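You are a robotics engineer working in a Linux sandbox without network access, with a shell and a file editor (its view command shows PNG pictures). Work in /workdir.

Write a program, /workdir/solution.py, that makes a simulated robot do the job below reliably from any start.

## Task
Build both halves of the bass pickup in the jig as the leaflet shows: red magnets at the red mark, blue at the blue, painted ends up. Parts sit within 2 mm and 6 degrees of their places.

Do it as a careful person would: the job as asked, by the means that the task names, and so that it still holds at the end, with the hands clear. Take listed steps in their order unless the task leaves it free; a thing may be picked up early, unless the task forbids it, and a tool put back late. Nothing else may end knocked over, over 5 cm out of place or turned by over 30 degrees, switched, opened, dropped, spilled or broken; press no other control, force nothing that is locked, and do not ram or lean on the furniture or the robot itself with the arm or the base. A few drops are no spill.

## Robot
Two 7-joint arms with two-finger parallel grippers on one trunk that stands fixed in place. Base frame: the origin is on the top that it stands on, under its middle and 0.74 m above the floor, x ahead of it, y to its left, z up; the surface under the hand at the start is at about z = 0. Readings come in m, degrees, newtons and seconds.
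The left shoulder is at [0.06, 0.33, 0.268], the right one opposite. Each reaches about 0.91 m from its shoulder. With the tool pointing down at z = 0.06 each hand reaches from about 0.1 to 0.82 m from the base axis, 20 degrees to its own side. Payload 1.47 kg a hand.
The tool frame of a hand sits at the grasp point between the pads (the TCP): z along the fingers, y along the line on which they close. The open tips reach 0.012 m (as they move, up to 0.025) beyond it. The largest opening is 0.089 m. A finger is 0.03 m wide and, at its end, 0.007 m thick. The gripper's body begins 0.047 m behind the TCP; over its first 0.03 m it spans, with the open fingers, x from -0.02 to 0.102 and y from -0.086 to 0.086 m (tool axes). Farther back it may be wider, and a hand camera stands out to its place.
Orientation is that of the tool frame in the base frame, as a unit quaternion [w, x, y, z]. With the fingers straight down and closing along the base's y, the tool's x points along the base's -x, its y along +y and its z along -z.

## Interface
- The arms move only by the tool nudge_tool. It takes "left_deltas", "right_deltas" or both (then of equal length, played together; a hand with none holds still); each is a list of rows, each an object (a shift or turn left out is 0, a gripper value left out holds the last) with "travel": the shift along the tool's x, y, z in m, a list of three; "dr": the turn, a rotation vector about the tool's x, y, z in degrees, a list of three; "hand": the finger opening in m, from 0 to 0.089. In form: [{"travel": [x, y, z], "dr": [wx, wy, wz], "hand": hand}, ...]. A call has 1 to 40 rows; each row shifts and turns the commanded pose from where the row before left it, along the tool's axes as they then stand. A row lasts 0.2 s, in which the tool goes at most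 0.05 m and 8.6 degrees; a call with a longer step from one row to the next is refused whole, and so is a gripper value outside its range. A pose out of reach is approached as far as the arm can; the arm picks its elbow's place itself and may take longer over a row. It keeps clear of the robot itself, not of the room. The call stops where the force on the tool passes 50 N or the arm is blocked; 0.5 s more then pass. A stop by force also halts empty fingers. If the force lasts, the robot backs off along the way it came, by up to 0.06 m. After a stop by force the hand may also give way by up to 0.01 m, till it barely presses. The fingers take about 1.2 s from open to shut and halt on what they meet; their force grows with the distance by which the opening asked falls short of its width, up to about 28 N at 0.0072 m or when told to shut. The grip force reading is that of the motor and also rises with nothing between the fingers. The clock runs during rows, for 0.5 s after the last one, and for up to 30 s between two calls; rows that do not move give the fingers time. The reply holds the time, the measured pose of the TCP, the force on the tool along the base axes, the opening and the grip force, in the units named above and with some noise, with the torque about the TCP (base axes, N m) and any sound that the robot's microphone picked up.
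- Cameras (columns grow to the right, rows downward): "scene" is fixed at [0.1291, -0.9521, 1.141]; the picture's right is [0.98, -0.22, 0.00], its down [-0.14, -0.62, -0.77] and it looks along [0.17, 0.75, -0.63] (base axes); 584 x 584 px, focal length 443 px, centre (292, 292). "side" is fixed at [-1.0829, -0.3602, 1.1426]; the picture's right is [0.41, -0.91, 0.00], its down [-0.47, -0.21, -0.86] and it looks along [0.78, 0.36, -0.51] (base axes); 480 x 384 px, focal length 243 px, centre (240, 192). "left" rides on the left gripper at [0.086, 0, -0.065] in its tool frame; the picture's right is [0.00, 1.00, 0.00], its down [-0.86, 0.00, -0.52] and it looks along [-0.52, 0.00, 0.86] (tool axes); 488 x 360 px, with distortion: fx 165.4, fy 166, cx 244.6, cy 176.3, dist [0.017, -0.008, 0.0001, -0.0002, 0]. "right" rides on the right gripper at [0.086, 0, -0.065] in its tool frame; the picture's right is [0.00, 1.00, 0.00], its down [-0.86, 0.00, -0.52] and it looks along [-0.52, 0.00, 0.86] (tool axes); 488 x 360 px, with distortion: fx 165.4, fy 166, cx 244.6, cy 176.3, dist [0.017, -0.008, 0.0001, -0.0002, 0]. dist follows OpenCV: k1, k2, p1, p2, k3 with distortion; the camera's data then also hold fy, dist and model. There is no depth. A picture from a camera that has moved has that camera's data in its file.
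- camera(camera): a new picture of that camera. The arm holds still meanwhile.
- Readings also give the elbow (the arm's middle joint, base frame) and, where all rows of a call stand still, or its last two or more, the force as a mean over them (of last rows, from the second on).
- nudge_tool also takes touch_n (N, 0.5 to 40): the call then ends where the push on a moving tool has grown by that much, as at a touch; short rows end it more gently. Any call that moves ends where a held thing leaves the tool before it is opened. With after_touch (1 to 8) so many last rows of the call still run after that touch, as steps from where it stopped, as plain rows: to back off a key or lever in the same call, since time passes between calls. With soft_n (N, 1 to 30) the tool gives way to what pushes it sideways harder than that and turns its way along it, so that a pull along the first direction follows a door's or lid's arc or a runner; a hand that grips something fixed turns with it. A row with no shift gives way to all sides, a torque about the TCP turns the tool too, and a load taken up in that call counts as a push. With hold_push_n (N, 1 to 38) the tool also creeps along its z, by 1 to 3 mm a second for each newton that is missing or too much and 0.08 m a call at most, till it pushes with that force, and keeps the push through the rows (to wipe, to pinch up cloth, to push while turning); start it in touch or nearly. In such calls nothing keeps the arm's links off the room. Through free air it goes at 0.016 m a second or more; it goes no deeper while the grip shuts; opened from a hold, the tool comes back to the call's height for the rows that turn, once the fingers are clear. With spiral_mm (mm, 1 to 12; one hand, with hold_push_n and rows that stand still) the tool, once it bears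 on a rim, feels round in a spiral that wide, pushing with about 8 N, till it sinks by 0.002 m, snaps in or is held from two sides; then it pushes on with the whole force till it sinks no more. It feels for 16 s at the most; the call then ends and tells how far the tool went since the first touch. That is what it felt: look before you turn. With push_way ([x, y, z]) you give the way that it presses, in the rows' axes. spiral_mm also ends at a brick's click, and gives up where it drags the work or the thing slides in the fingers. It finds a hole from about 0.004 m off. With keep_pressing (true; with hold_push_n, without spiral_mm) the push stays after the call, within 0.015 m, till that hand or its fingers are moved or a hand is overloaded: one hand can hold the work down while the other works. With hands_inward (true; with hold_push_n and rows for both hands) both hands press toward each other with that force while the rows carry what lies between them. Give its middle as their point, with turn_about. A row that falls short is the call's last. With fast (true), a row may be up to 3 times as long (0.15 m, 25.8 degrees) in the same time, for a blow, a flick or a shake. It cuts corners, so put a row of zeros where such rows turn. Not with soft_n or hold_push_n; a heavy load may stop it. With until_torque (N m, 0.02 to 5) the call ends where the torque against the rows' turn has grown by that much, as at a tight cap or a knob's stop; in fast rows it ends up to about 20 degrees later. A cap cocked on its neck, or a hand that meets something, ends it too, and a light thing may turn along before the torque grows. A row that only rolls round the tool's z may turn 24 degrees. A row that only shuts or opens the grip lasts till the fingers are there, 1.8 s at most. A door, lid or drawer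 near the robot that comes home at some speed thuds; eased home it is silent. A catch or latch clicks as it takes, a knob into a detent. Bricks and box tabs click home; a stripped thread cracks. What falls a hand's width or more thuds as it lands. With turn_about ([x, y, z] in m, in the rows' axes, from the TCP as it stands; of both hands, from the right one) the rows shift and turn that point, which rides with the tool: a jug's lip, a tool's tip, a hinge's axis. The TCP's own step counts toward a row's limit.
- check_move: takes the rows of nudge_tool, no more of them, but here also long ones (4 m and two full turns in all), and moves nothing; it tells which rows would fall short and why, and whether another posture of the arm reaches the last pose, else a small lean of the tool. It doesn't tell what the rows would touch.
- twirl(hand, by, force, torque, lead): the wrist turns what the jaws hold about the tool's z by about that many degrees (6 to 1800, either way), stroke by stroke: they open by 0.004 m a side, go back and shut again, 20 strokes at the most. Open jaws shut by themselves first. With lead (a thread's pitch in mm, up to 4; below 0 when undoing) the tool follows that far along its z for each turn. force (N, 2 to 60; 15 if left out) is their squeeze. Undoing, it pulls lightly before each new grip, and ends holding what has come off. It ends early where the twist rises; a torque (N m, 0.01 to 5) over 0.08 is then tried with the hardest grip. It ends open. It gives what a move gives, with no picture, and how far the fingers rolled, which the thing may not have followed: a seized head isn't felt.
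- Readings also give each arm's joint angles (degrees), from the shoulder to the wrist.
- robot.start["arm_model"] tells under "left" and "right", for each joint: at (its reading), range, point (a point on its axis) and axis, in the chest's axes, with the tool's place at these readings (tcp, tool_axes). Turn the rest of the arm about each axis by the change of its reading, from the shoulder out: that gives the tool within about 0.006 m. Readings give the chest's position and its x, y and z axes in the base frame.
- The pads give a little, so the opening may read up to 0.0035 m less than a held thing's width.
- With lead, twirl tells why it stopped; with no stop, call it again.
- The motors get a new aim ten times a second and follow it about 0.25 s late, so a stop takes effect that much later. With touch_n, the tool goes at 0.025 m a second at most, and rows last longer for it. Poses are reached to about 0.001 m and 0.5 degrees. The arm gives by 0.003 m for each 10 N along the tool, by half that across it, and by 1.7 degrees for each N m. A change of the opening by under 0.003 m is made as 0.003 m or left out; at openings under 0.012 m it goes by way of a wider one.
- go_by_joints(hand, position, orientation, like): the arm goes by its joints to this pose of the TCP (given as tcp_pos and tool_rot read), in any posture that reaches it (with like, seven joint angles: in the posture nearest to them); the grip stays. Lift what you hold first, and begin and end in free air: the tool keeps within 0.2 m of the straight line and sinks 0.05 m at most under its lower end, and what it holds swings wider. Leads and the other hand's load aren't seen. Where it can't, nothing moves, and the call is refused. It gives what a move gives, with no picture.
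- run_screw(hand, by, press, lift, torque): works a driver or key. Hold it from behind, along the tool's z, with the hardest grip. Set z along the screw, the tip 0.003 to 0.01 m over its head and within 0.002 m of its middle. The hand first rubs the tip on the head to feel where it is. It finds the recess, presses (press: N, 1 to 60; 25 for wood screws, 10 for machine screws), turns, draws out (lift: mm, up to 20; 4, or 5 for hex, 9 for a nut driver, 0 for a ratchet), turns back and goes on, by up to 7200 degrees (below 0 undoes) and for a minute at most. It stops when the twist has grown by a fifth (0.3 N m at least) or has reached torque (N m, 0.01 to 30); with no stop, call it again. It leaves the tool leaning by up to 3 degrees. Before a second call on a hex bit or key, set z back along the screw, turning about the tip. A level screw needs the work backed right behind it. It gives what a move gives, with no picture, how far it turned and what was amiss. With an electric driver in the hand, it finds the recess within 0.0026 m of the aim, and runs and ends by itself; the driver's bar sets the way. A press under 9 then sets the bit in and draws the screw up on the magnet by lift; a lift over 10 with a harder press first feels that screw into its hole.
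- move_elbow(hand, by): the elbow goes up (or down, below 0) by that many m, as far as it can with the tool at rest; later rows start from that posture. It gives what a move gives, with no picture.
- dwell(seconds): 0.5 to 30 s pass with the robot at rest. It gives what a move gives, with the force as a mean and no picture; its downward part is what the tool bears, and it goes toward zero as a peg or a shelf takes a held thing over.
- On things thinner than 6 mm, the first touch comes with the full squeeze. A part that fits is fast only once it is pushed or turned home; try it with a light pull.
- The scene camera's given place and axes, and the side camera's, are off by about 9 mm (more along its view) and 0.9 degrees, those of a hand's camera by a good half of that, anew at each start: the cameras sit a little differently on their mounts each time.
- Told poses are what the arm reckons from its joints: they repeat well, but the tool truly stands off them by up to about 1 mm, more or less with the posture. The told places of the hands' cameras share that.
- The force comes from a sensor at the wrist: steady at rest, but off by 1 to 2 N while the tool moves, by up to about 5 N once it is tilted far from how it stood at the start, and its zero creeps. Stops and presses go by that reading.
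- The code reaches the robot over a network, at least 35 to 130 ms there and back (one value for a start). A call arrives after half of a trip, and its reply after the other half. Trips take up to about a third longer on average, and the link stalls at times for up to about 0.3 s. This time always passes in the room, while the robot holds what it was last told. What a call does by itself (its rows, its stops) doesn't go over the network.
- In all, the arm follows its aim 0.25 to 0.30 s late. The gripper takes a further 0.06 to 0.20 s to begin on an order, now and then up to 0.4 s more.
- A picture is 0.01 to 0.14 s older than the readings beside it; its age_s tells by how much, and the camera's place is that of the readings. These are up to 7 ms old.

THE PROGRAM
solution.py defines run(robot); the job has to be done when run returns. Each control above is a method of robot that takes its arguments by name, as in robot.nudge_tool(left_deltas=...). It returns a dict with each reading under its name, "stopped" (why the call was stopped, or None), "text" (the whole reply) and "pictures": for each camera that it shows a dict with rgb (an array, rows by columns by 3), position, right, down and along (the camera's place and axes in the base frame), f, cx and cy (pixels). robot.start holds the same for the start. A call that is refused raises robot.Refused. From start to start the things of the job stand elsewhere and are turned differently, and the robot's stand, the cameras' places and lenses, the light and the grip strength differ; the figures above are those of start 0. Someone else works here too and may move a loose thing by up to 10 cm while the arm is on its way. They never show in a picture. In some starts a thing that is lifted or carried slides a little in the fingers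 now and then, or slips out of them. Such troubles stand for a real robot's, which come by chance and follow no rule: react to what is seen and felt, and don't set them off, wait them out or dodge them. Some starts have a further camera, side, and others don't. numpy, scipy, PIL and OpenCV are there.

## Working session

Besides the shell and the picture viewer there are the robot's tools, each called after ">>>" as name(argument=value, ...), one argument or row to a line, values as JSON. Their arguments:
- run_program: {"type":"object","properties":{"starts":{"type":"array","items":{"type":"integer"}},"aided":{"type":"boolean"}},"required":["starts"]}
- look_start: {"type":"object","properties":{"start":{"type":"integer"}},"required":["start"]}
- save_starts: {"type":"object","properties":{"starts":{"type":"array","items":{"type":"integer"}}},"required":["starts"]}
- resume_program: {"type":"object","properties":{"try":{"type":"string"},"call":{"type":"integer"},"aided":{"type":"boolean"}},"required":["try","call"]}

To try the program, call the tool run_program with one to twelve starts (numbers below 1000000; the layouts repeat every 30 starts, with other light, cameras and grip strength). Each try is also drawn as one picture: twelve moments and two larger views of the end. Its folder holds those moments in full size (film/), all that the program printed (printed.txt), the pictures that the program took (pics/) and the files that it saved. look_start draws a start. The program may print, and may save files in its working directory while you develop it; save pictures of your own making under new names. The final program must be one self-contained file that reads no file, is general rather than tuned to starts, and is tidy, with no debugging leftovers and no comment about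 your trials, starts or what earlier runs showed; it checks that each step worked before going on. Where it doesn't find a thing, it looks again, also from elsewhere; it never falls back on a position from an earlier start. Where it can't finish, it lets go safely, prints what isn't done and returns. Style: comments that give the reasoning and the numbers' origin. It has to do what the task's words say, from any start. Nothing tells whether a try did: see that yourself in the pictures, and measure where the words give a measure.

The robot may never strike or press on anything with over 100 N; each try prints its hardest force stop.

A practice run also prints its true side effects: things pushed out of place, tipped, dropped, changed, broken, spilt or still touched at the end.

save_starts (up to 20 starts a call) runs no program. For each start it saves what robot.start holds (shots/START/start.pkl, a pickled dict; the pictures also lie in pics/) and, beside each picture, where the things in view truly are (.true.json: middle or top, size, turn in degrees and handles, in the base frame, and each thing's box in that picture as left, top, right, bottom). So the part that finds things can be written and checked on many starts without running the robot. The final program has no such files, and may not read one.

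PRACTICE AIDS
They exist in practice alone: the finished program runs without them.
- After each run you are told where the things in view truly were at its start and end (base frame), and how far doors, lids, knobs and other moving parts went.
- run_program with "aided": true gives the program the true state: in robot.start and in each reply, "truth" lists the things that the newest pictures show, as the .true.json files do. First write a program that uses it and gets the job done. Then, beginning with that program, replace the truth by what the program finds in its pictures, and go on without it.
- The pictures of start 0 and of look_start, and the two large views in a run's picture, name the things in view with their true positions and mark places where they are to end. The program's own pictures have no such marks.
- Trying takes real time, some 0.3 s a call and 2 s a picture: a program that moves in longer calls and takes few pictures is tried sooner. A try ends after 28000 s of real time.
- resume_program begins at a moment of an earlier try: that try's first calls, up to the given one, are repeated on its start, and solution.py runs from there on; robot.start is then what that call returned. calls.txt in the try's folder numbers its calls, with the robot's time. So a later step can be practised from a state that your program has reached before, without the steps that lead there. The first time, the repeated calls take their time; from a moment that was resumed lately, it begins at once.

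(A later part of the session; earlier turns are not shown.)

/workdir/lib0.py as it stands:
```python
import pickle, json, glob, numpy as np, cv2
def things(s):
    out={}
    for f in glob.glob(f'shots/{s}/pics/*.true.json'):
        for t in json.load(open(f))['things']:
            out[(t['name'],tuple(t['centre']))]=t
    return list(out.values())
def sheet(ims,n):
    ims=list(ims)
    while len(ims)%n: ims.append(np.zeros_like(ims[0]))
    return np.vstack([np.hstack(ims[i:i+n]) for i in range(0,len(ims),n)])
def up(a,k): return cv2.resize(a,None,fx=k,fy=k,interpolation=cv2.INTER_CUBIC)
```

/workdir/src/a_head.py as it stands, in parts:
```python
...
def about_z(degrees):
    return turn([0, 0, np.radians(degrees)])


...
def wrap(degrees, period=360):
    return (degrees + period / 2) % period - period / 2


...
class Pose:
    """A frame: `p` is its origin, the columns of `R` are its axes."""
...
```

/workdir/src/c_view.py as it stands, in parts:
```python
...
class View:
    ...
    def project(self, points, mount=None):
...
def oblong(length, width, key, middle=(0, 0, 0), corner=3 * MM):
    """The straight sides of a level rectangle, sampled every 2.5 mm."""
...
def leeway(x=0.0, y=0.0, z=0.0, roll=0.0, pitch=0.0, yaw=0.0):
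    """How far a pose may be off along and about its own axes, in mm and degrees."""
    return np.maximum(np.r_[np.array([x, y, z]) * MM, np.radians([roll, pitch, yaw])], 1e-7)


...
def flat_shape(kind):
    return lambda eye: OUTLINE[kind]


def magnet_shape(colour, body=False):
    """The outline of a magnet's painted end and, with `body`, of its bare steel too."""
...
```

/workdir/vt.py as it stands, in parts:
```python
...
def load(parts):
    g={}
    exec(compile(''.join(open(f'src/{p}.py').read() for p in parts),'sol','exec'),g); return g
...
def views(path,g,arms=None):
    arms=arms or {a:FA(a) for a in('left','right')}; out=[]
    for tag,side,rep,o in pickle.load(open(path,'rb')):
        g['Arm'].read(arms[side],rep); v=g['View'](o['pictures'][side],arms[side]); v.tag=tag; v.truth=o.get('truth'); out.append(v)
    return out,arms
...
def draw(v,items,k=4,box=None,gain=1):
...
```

```bash
cd /workdir; cut -c1-130 runs/014_start13/printed.txt; grep -o "went since[^]]*]\|\[(\[.*" runs/014_start13/printed.txt | head -40
```

```text
['stopped', 'text', 'clock', 'left_tcp_pos', 'left_tool_rot', 'left_contact_force', 'left_wrist_torque', 'left_gripper_width', 'le
still 120.5 [338.6 -14.8  71.7] [0.001, 0.718, 0.696, -0.001] [0.2, -0.4, 1.2] 0.008 None [] [([0.339, -0.003, 0.046], 1)]
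spiral 126.5 [337.2 -17.7  60.7] [0.001, 0.717, 0.697, 0.001] [0.0, -0.4, 1.1] 0.008 stopped in row 1 (right hand): it sank and be
18.47351384162903
still 127.3 [337.3 -17.4  60.7] [0.001, 0.717, 0.697, 0.001] [-0.1, -0.1, 0.7] 0.008 None [] [([0.338, -0.006, 0.035], 1)]
[('pickup jig', [0.315, -0.064, 0.012], 0, -91.0), ('north pole magnet', [0.338, -0.006, 0.035], 1, -91.0)]
up 128.5 [337.  -17.9  78.5] [0.001, 0.717, 0.697, 0.001] [0.2, -0.2, 0.2] 0.008 None [] [([0.338, -0.006, 0.053], 1)]
over 129.3 [338.5 -19.9  78.6] [0.001, 0.717, 0.697, 0.001] [0.1, 0.1, 0.3] 0.008 None [] [([0.339, -0.008, 0.053], 1)]
down 131.1 [338.2 -19.6  71.3] [0.001, 0.717, 0.697, 0.001] [0.0, -0.3, 1.0] 0.008 stopped in row 6 (right hand): the force on the
spiral 138.7 [338.7 -16.4  62.8] [-0.005, 0.716, 0.698, 0.004] [-0.2, -0.5, 0.8] 0.0076 stopped in row 1 (right hand): it sank and
25.318286657333374
still 139.5 [338.8 -16.3  62.8] [-0.005, 0.716, 0.698, 0.004] [-0.1, -0.4, 0.5] 0.0076 None [] [([0.339, -0.005, 0.039], 11)]
[('pickup jig', [0.315, -0.064, 0.012], 0, -91.0), ('north pole magnet', [0.339, -0.005, 0.039], 11, -77.0)]
up 140.7 [338.6 -16.6  80.7] [-0.005, 0.716, 0.698, 0.004] [-0.1, -0.5, 0.4] 0.0076 None [] [([0.339, -0.005, 0.057], 11)]
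over 141.5 [338.6 -15.2  80.7] [-0.005, 0.716, 0.698, 0.004] [0.0, -0.1, 0.3] 0.0076 None [] [([0.339, -0.004, 0.057], 11)]
down 143.8 [338.9 -15.4  69.1] [-0.004, 0.716, 0.698, 0.003] [-0.1, -0.6, 0.9] 0.0076 stopped in row 8 (right hand): the force on 
spiral 146.4 [337.8 -16.8  61.3] [-0.006, 0.716, 0.698, 0.005] [-0.1, -0.7, 1.0] 0.0076 stopped in row 1 (right hand): it sank and
7.408259630203247
still 147.2 [337.9 -16.9  61.3] [-0.006, 0.716, 0.698, 0.005] [-0.3, -0.6, 0.5] 0.0076 None [] [([0.338, -0.005, 0.038], 8)]
[('pickup jig', [0.315, -0.064, 0.012], 0, -91.0), ('north pole magnet', [0.338, -0.005, 0.038], 8, -76.0)]
up 148.4 [337.8 -17.1  79.3] [-0.006, 0.716, 0.698, 0.005] [0.1, -0.5, 0.3] 0.0076 None [] [([0.338, -0.006, 0.056], 9)]
over 149.2 [335.6 -17.   79.5] [-0.006, 0.716, 0.698, 0.006] [0.0, -0.3, 0.3] 0.0076 None [] [([0.336, -0.005, 0.056], 9)]
down 151.2 [336.2 -16.4  69.2] [-0.006, 0.716, 0.698, 0.006] [0.0, 0.0, 1.2] 0.0076 stopped in row 7 (right hand): the force on th
spiral 154.6 [336.9 -17.5  61. ] [-0.006, 0.717, 0.697, 0.007] [0.7, 0.0, 1.0] 0.0076 stopped in row 1 (right hand): it sank and b
11.65518856048584
still 155.5 [336.9 -17.5  61. ] [-0.005, 0.717, 0.697, 0.006] [0.0, -0.3, 1.1] 0.0076 None [] [([0.337, -0.006, 0.038], 7)]
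[('pickup jig', [0.315, -0.064, 0.012], 0, -91.0), ('north pole magnet', [0.337, -0.006, 0.038], 7, -76.0)]
up 156.6 [336.7 -17.7  79.4] [-0.006, 0.717, 0.697, 0.007] [-0.2, -0.2, 0.1] 0.0076 None [] [([0.337, -0.006, 0.056], 7)]
over 157.5 [337.  -19.6  79.2] [-0.006, 0.717, 0.697, 0.007] [-0.1, -0.3, 0.1] 0.0076 None [] [([0.337, -0.008, 0.056], 7)]
down 159.6 [336.7 -19.5  68.9] [-0.005, 0.717, 0.697, 0.006] [-0.2, -0.5, 1.1] 0.0076 stopped in row 8 (right hand): the force on 
spiral 168.3 [337.2 -16.3  61.6] [-0.007, 0.717, 0.697, 0.008] [0.8, -0.2, 1.4] 0.0076 stopped in row 1 (right hand): it sank and 
28.798965454101562
still 169.1 [337.2 -16.3  61.6] [-0.007, 0.717, 0.697, 0.008] [0.6, -0.2, 0.8] 0.0076 None [] [([0.337, -0.005, 0.04], 14)]
[('pickup jig', [0.315, -0.064, 0.012], 0, -91.0), ('north pole magnet', [0.337, -0.005, 0.04], 14, -75.0)]
[([0.339, -0.003, 0.046], 1)]
went since the first touch: [-0.0018, -0.0029, -0.0108]
[([0.338, -0.006, 0.035], 1)]
[([0.338, -0.006, 0.035], 1)]
[([0.338, -0.006, 0.053], 1)]
[([0.339, -0.008, 0.053], 1)]
[([0.339, -0.008, 0.046], 0)]
went since the first touch: [-0.0001, 0.0026, -0.0084]
[([0.339, -0.005, 0.039], 11)]
[([0.339, -0.005, 0.039], 11)]
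[([0.339, -0.005, 0.057], 11)]
[([0.339, -0.004, 0.057], 11)]
[([0.339, -0.004, 0.046], 11)]
went since the first touch: [-0.0015, -0.0014, -0.0072]
[([0.338, -0.005, 0.038], 9)]
[([0.338, -0.005, 0.038], 8)]
[([0.338, -0.006, 0.056], 9)]
[([0.336, -0.005, 0.056], 9)]
[([0.337, -0.005, 0.046], 9)]
went since the first touch: [0.0008, -0.0013, -0.0081]
[([0.337, -0.006, 0.038], 7)]
[([0.337, -0.006, 0.038], 7)]
[([0.337, -0.006, 0.056], 7)]
[([0.337, -0.008, 0.056], 7)]
[([0.337, -0.008, 0.046], 7)]
went since the first touch: [-0.0001, 0.0026, -0.0069]
[([0.337, -0.005, 0.04], 14)]
[([0.337, -0.005, 0.04], 14)]
```

```bash
cd /workdir; cat > t1.py <<'E'
from vt import *
G=load(['a_head','b_arm','c_view']); globals().update(G)
def show(n,P): print(n,(P.p*1000).round(2),'yaw %.2f tilt %.2f'%(P.yaw,P.tilt),'match %.2f seen %.2f'%(getattr(P,'match',-1),getattr(P,'seen',-1)))
ims=[]
for s in (13,1,19):
    V,arms=views(f'runs/013_start{s}/log.pkl',G)
    R=[v for v in V if v.arm.side=='right']
    t=[t for t in R[0].truth if 'jig' in t['name']][0]
    jig=Pose([*t['centre'][:2],.018],about_z(t['yaw']))
    jig=fit(R[:3],flat_shape('jig'),jig,leeway(10,10,0,0,0,3),(10,8,5,3,2,1.5,1.5),True); show('jig',jig); print(arms['right'].mount[:3]*1000,np.degrees(arms['right'].mount[3:]))
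    t=[t for t in R[0].truth if 'coil' in t['name'] and t['centre'][2]>.025][0]
    C=Pose([*t['centre'][:2],t['foot_top_z'][1]],about_z(t['yaw']))
    C=fit(R[:3],flat_shape('coil'),C,leeway(2,2,2,2,2,2)); show('coil3',C)
    for v in R:
        if v.tag in('cal','mag_over','mag_done'):
            c=fit([v],flat_shape('coil'),C,leeway(1,1,0,0,0,1)); j=fit([v],flat_shape('jig'),jig,leeway(1,1,0,0,0,1))
            print('  ',v.tag,'yaw %4.0f'%wrap(v.tool.yaw-180),'coil d(tool)',(v.tool.R.T@(c.p-C.p)*1000)[:2].round(2),'m %.2f'%c.match,'jig d',(v.tool.R.T@(j(NEST['red'])-jig(NEST['red']))*1000)[:2].round(2),'m %.2f s %.2f'%(j.match,j.seen))
            if v.tag=='mag_over' and s!=19:
                u=v.project(c.p).astype(int); ims.append(draw(v,[(c,flat_shape('coil'))],6,(u[0]-50,u[1]-50,u[0]+50,u[1]+50),1.8))
    pre=[v for v in R if v.tag=='mag_pre']; hov=[v for v in R if v.tag=='mag_hover']
    for a,b in zip(pre,hov):
        t=min([t for t in a.truth if 'north' in t['name']],key=lambda t:np.linalg.norm(t['centre'][:2]-b.tool.p[:2]))
        M=Pose([*t['centre'][:2],t['foot_top_z'][1]])
        o=[]
        for paint in (3,4,5,6,7):
            G['MAGNET_PAINT']=paint*MM
            m=fit([a,b],magnet_shape('red'),M,leeway(2,2,3)); o.append('%d: dz %.1f m %.2f'%(paint,(m.p[2]-M.p[2])*1000,m.match))
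        print('  ',o)
cv2.imwrite('v/a.png',sheet(ims,3))
E
python t1.py
```

```text
jig [314.15 -64.62  18.  ] yaw -91.50 tilt 0.00 match 0.94 seen 1.00
[-0.816 -1.791 -1.839] [-0.508 -0.277 -0.199]
coil3 [337.38 -25.14  35.81] yaw 88.29 tilt 0.25 match 0.84 seen 1.00
   cal yaw   -0 coil d(tool) [ 0.55 -0.36] m 0.98 jig d [ 0.13 -0.01] m 0.81 s 1.00
   cal yaw -100 coil d(tool) [-0.05  0.09] m 0.98 jig d [-0.19  0.02] m 1.00 s 1.00
   cal yaw  160 coil d(tool) [-0.28 -0.63] m 0.99 jig d [-0.1  -0.35] m 1.00 s 1.00
   mag_over yaw  -92 coil d(tool) [-0.11 -0.07] m 0.58 jig d [-0.03  0.11] m 1.00 s 0.62
   mag_done yaw  -92 coil d(tool) [-0.36  0.27] m 0.85 jig d [-0.26  0.21] m 1.00 s 0.63
   mag_over yaw  179 coil d(tool) [-0.17 -1.51] m 0.83 jig d [ 0.01 -1.02] m 0.77 s 1.00
   mag_done yaw  179 coil d(tool) [-0.49 -0.77] m 0.66 jig d [-0.4  -0.35] m 0.77 s 1.00
   mag_over yaw  -47 coil d(tool) [-0.58  1.08] m 0.65 jig d [-0.92  0.76] m 0.86 s 0.92
   mag_done yaw  -47 coil d(tool) [-0.24  0.5 ] m 0.61 jig d [-0.84  0.07] m 0.97 s 0.98
   ['3: dz -2.2 m 1.00', '4: dz -1.9 m 0.90', '5: dz -2.2 m 0.77', '6: dz -2.7 m 0.67', '7: dz -3.2 m 0.65']
   ['3: dz -1.4 m 1.00', '4: dz -1.1 m 1.00', '5: dz -1.4 m 0.90', '6: dz -1.8 m 0.73', '7: dz -2.2 m 0.65']
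   ['3: dz -3.0 m 0.90', '4: dz -3.2 m 0.75', '5: dz -3.6 m 0.60', '6: dz -4.0 m 0.62', '7: dz -4.0 m 0.62']
jig [221.34 -92.92  18.  ] yaw -36.44 tilt 0.00 match 1.00 seen 1.00
[-0.636 -0.019  0.757] [0.046 0.108 0.028]
coil3 [201.94 -51.86  35.84] yaw 143.37 tilt 0.83 match 0.81 seen 1.00
   cal yaw    0 coil d(tool) [0.43 0.33] m 0.77 jig d [0.13 0.01] m 1.00 s 1.00
   cal yaw -100 coil d(tool) [-0.06  0.08] m 0.83 jig d [-0.02  0.02] m 0.98 s 0.99
   cal yaw  160 coil d(tool) [-0.17 -0.1 ] m 0.88 jig d [ 0.1  -0.04] m 1.00 s 1.00
   mag_over yaw  -36 coil d(tool) [0.5  0.42] m 0.53 jig d [0.32 0.19] m 1.00 s 0.66
   mag_done yaw  -36 coil d(tool) [0.42 0.6 ] m 0.63 jig d [ 0.2  -0.07] m 0.99 s 0.64
   mag_over yaw -126 coil d(tool) [ 0.81 -0.  ] m 0.69 jig d [-0.25  0.15] m 0.85 s 1.00
   mag_done yaw -126 coil d(tool) [ 1.22 -0.26] m 0.68 jig d [ 0.07 -0.1 ] m 0.81 s 1.00
   mag_over yaw    9 coil d(tool) [-0.1   0.63] m 0.72 jig d [0.22 0.33] m 0.86 s 0.93
   mag_done yaw    9 coil d(tool) [-0.19  0.43] m 0.71 jig d [0.13 0.01] m 0.89 s 0.93
   ['3: dz -2.2 m 0.88', '4: dz -1.8 m 0.83', '5: dz -1.8 m 0.67', '6: dz -2.0 m 0.58', '7: dz -2.4 m 0.52']
   ['3: dz -2.7 m 1.00', '4: dz -2.5 m 0.98', '5: dz -2.4 m 0.75', '6: dz -2.8 m 0.63', '7: dz -3.1 m 0.62']
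   ['3: dz -4.6 m 0.50', '4: dz -5.0 m 0.46', '5: dz -5.4 m 0.46', '6: dz -5.5 m 0.42', '7: dz -5.6 m 0.42']
jig [272.85 -42.15  18.  ] yaw 92.78 tilt 0.00 match 0.85 seen 1.00
[ 7.093 -3.799  7.304] [-0.467 -0.258 -0.192]
coil3 [252.25 -81.39  38.69] yaw -86.92 tilt 5.15 match 0.95 seen 1.00
   cal yaw    0 coil d(tool) [0.07 0.46] m 1.00 jig d [-0.    0.35] m 1.00 s 1.00
   cal yaw -100 coil d(tool) [-0.21  0.13] m 0.94 jig d [-0.2   0.01] m 0.84 s 0.99
   cal yaw  160 coil d(tool) [0.   0.13] m 1.00 jig d [-0.08 -0.04] m 0.74 s 1.00
   mag_over yaw  -87 coil d(tool) [-0.67  0.92] m 0.93 jig d [-0.49  0.94] m 0.94 s 0.81
   mag_done yaw  -87 coil d(tool) [-0.83  1.06] m 0.94 jig d [-1.02  0.38] m 0.94 s 0.83
   mag_over yaw -177 coil d(tool) [2.01 0.73] m 0.98 jig d [0.59 1.59] m 0.65 s 0.88
   mag_done yaw -177 coil d(tool) [1.91 1.01] m 0.98 jig d [0.76 2.06] m 0.71 s 1.00
   mag_over yaw  -42 coil d(tool) [-0.7  -0.47] m 0.81 jig d [-0.6  -0.82] m 0.88 s 1.00
   mag_done yaw  -42 coil d(tool) [-1.37 -0.13] m 0.99 jig d [-0.96 -0.59] m 0.91 s 1.00
   ['3: dz -2.6 m 0.98', '4: dz -2.0 m 1.00', '5: dz -2.0 m 0.90', '6: dz -2.4 m 0.71', '7: dz -2.8 m 0.69']
   ['3: dz -1.6 m 0.98', '4: dz -1.1 m 0.96', '5: dz -1.2 m 0.77', '6: dz -1.7 m 0.65', '7: dz -2.2 m 0.62']
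   ['3: dz -1.8 m 1.00', '4: dz -1.5 m 0.94', '5: dz -1.8 m 0.71', '6: dz -2.1 m 0.63', '7: dz -2.4 m 0.62']
```

View /workdir/v/a.png

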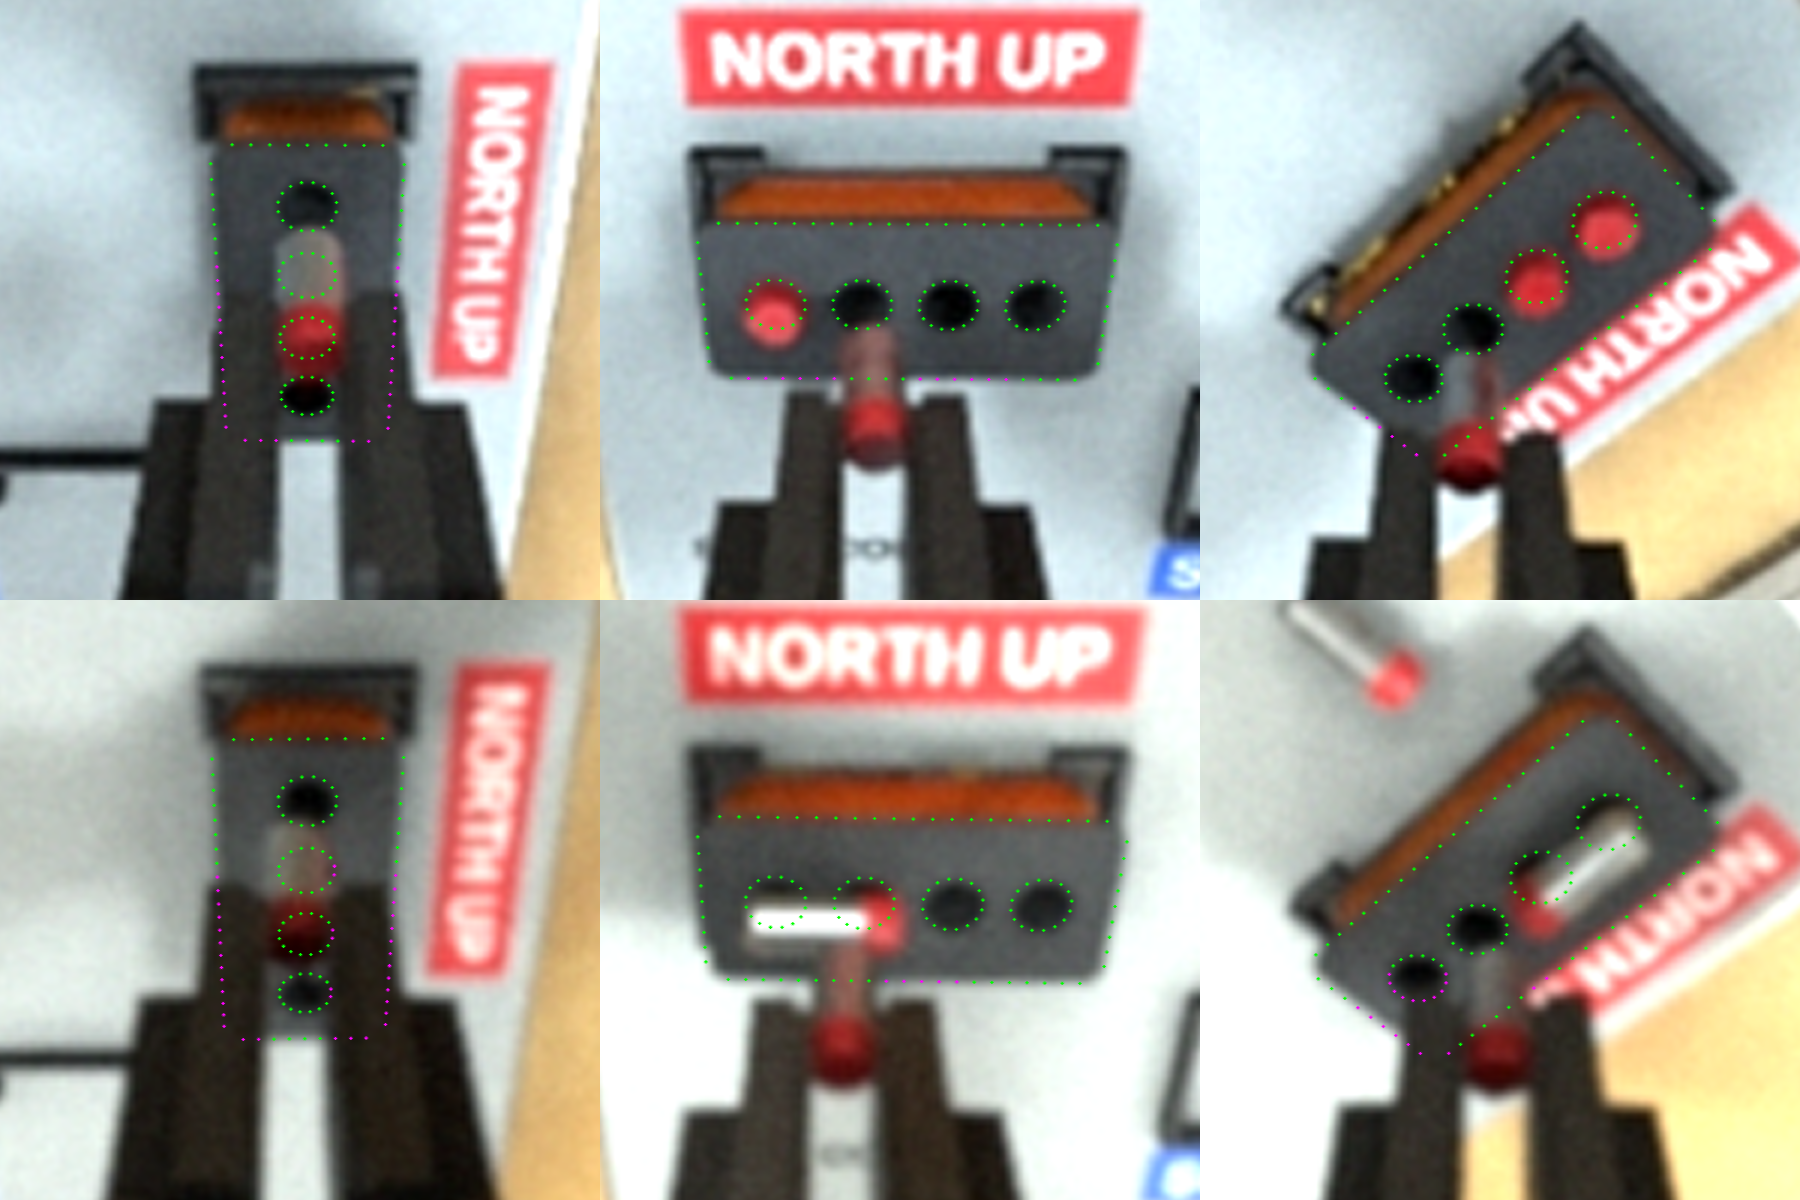

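```bash
cd /workdir; cat > t1.py <<'E'
from vt import *
G=load(['a_head','b_arm','c_view']); globals().update(G)
def show(n,P): print(n,(P.p*1000).round(2),'yaw %.2f tilt %.2f'%(P.yaw,P.tilt),'match %.2f seen %.2f'%(getattr(P,'match',-1),getattr(P,'seen',-1)))
ims=[]; G['MAGNET_PAINT']=0.0035
for s in (13,1,19):
    V,arms=views(f'runs/013_start{s}/log.pkl',G)
    R=[v for v in V if v.arm.side=='right']
    t=[t for t in R[0].truth if 'jig' in t['name']][0]
    jig=Pose([*t['centre'][:2],.018],about_z(t['yaw']))
    jig=fit(R[:3],flat_shape('jig'),jig,leeway(10,10,0,0,0,3),(10,8,5,3,2,1.5,1.5),True)
    pre=[v for v in R if v.tag=='mag_pre']; hov=[v for v in R if v.tag=='mag_hover']
    for i,(a,b) in enumerate(zip(pre,hov)):
        st=[t for t in a.truth if 'stand' in t['name']][0]
        S=Pose([*st['centre'][:2],.018],about_z(st['yaw'])); sh=lambda e: oblong(.14,.096,ANY)
        S2=fit([a,b],sh,S,leeway(2,2,3,0,0,2)); show('stand',S2)
        t=min([t for t in a.truth if 'north' in t['name']],key=lambda t:np.linalg.norm(t['centre'][:2]-b.tool.p[:2]))
        M=Pose([*t['centre'][:2],t['foot_top_z'][1]])
        ms=[fit([v],magnet_shape('red'),M,leeway(2,2,0)) for v in (a,b)]
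        print('   mag',[(b.tool.R.T@(m.p-M.p)*1000)[:2].round(2) for m in ms],[round(m.match,2) for m in ms])
        if i!=1:
          for v,m in zip((a,b),ms):
            u=v.project(m.p).astype(int); ims.append(draw(v,[(m,magnet_shape('red',True))],10,(u[0]-15,u[1]-24,u[0]+15,u[1]+14),1.6))
cv2.imwrite('v/a.png',sheet(ims,4))
E
python t1.py
```

```text
stand [ 309.26 -250.17   18.49] yaw -90.18 tilt 0.00 match 0.95 seen 0.67
   mag [array([-0.58, -0.36]), array([ 0.38, -0.29])] [np.float64(0.92), np.float64(1.0)]
stand [ 309.12 -250.73   18.05] yaw -90.09 tilt 0.00 match 0.93 seen 0.77
   mag [array([-0.16, -0.73]), array([ 0.43, -0.8 ])] [np.float64(1.0), np.float64(1.0)]
stand [ 310.43 -250.02   17.9 ] yaw -90.15 tilt 0.00 match 0.85 seen 0.51
   mag [array([-0.34,  0.07]), array([ 0.81, -0.38])] [np.float64(0.77), np.float64(0.65)]
stand [ 261.1  -300.54   17.54] yaw -90.29 tilt 0.00 match 0.84 seen 0.79
   mag [array([-0.11,  1.49]), array([0.96, 1.  ])] [np.float64(0.85), np.float64(0.85)]
stand [ 260.95 -300.25   17.31] yaw -90.44 tilt 0.00 match 0.92 seen 0.76
   mag [array([0.04, 0.86]), array([1.28, 0.88])] [np.float64(1.0), np.float64(0.88)]
stand [ 260.5  -299.87   17.7 ] yaw -90.39 tilt 0.00 match 0.95 seen 0.64
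   mag [array([-1.06,  0.13]), array([-0.66, -0.44])] [np.float64(0.65), np.float64(0.46)]
stand [ 309.4  -251.05   17.5 ] yaw -90.14 tilt 0.00 match 0.85 seen 0.73
   mag [array([-0.42, -0.19]), array([ 0.87, -0.64])] [np.float64(1.0), np.float64(1.0)]
stand [ 308.38 -251.28   17.29] yaw -89.45 tilt 0.00 match 0.93 seen 0.80
   mag [array([-0.54, -0.24]), array([ 0.19, -0.69])] [np.float64(1.0), np.float64(1.0)]
stand [ 306.33 -251.07   16.82] yaw -89.36 tilt 0.00 match 0.96 seen 0.74
   mag [array([ 0.62, -0.98]), array([ 1.46, -1.09])] [np.float64(0.85), np.float64(1.0)]
```

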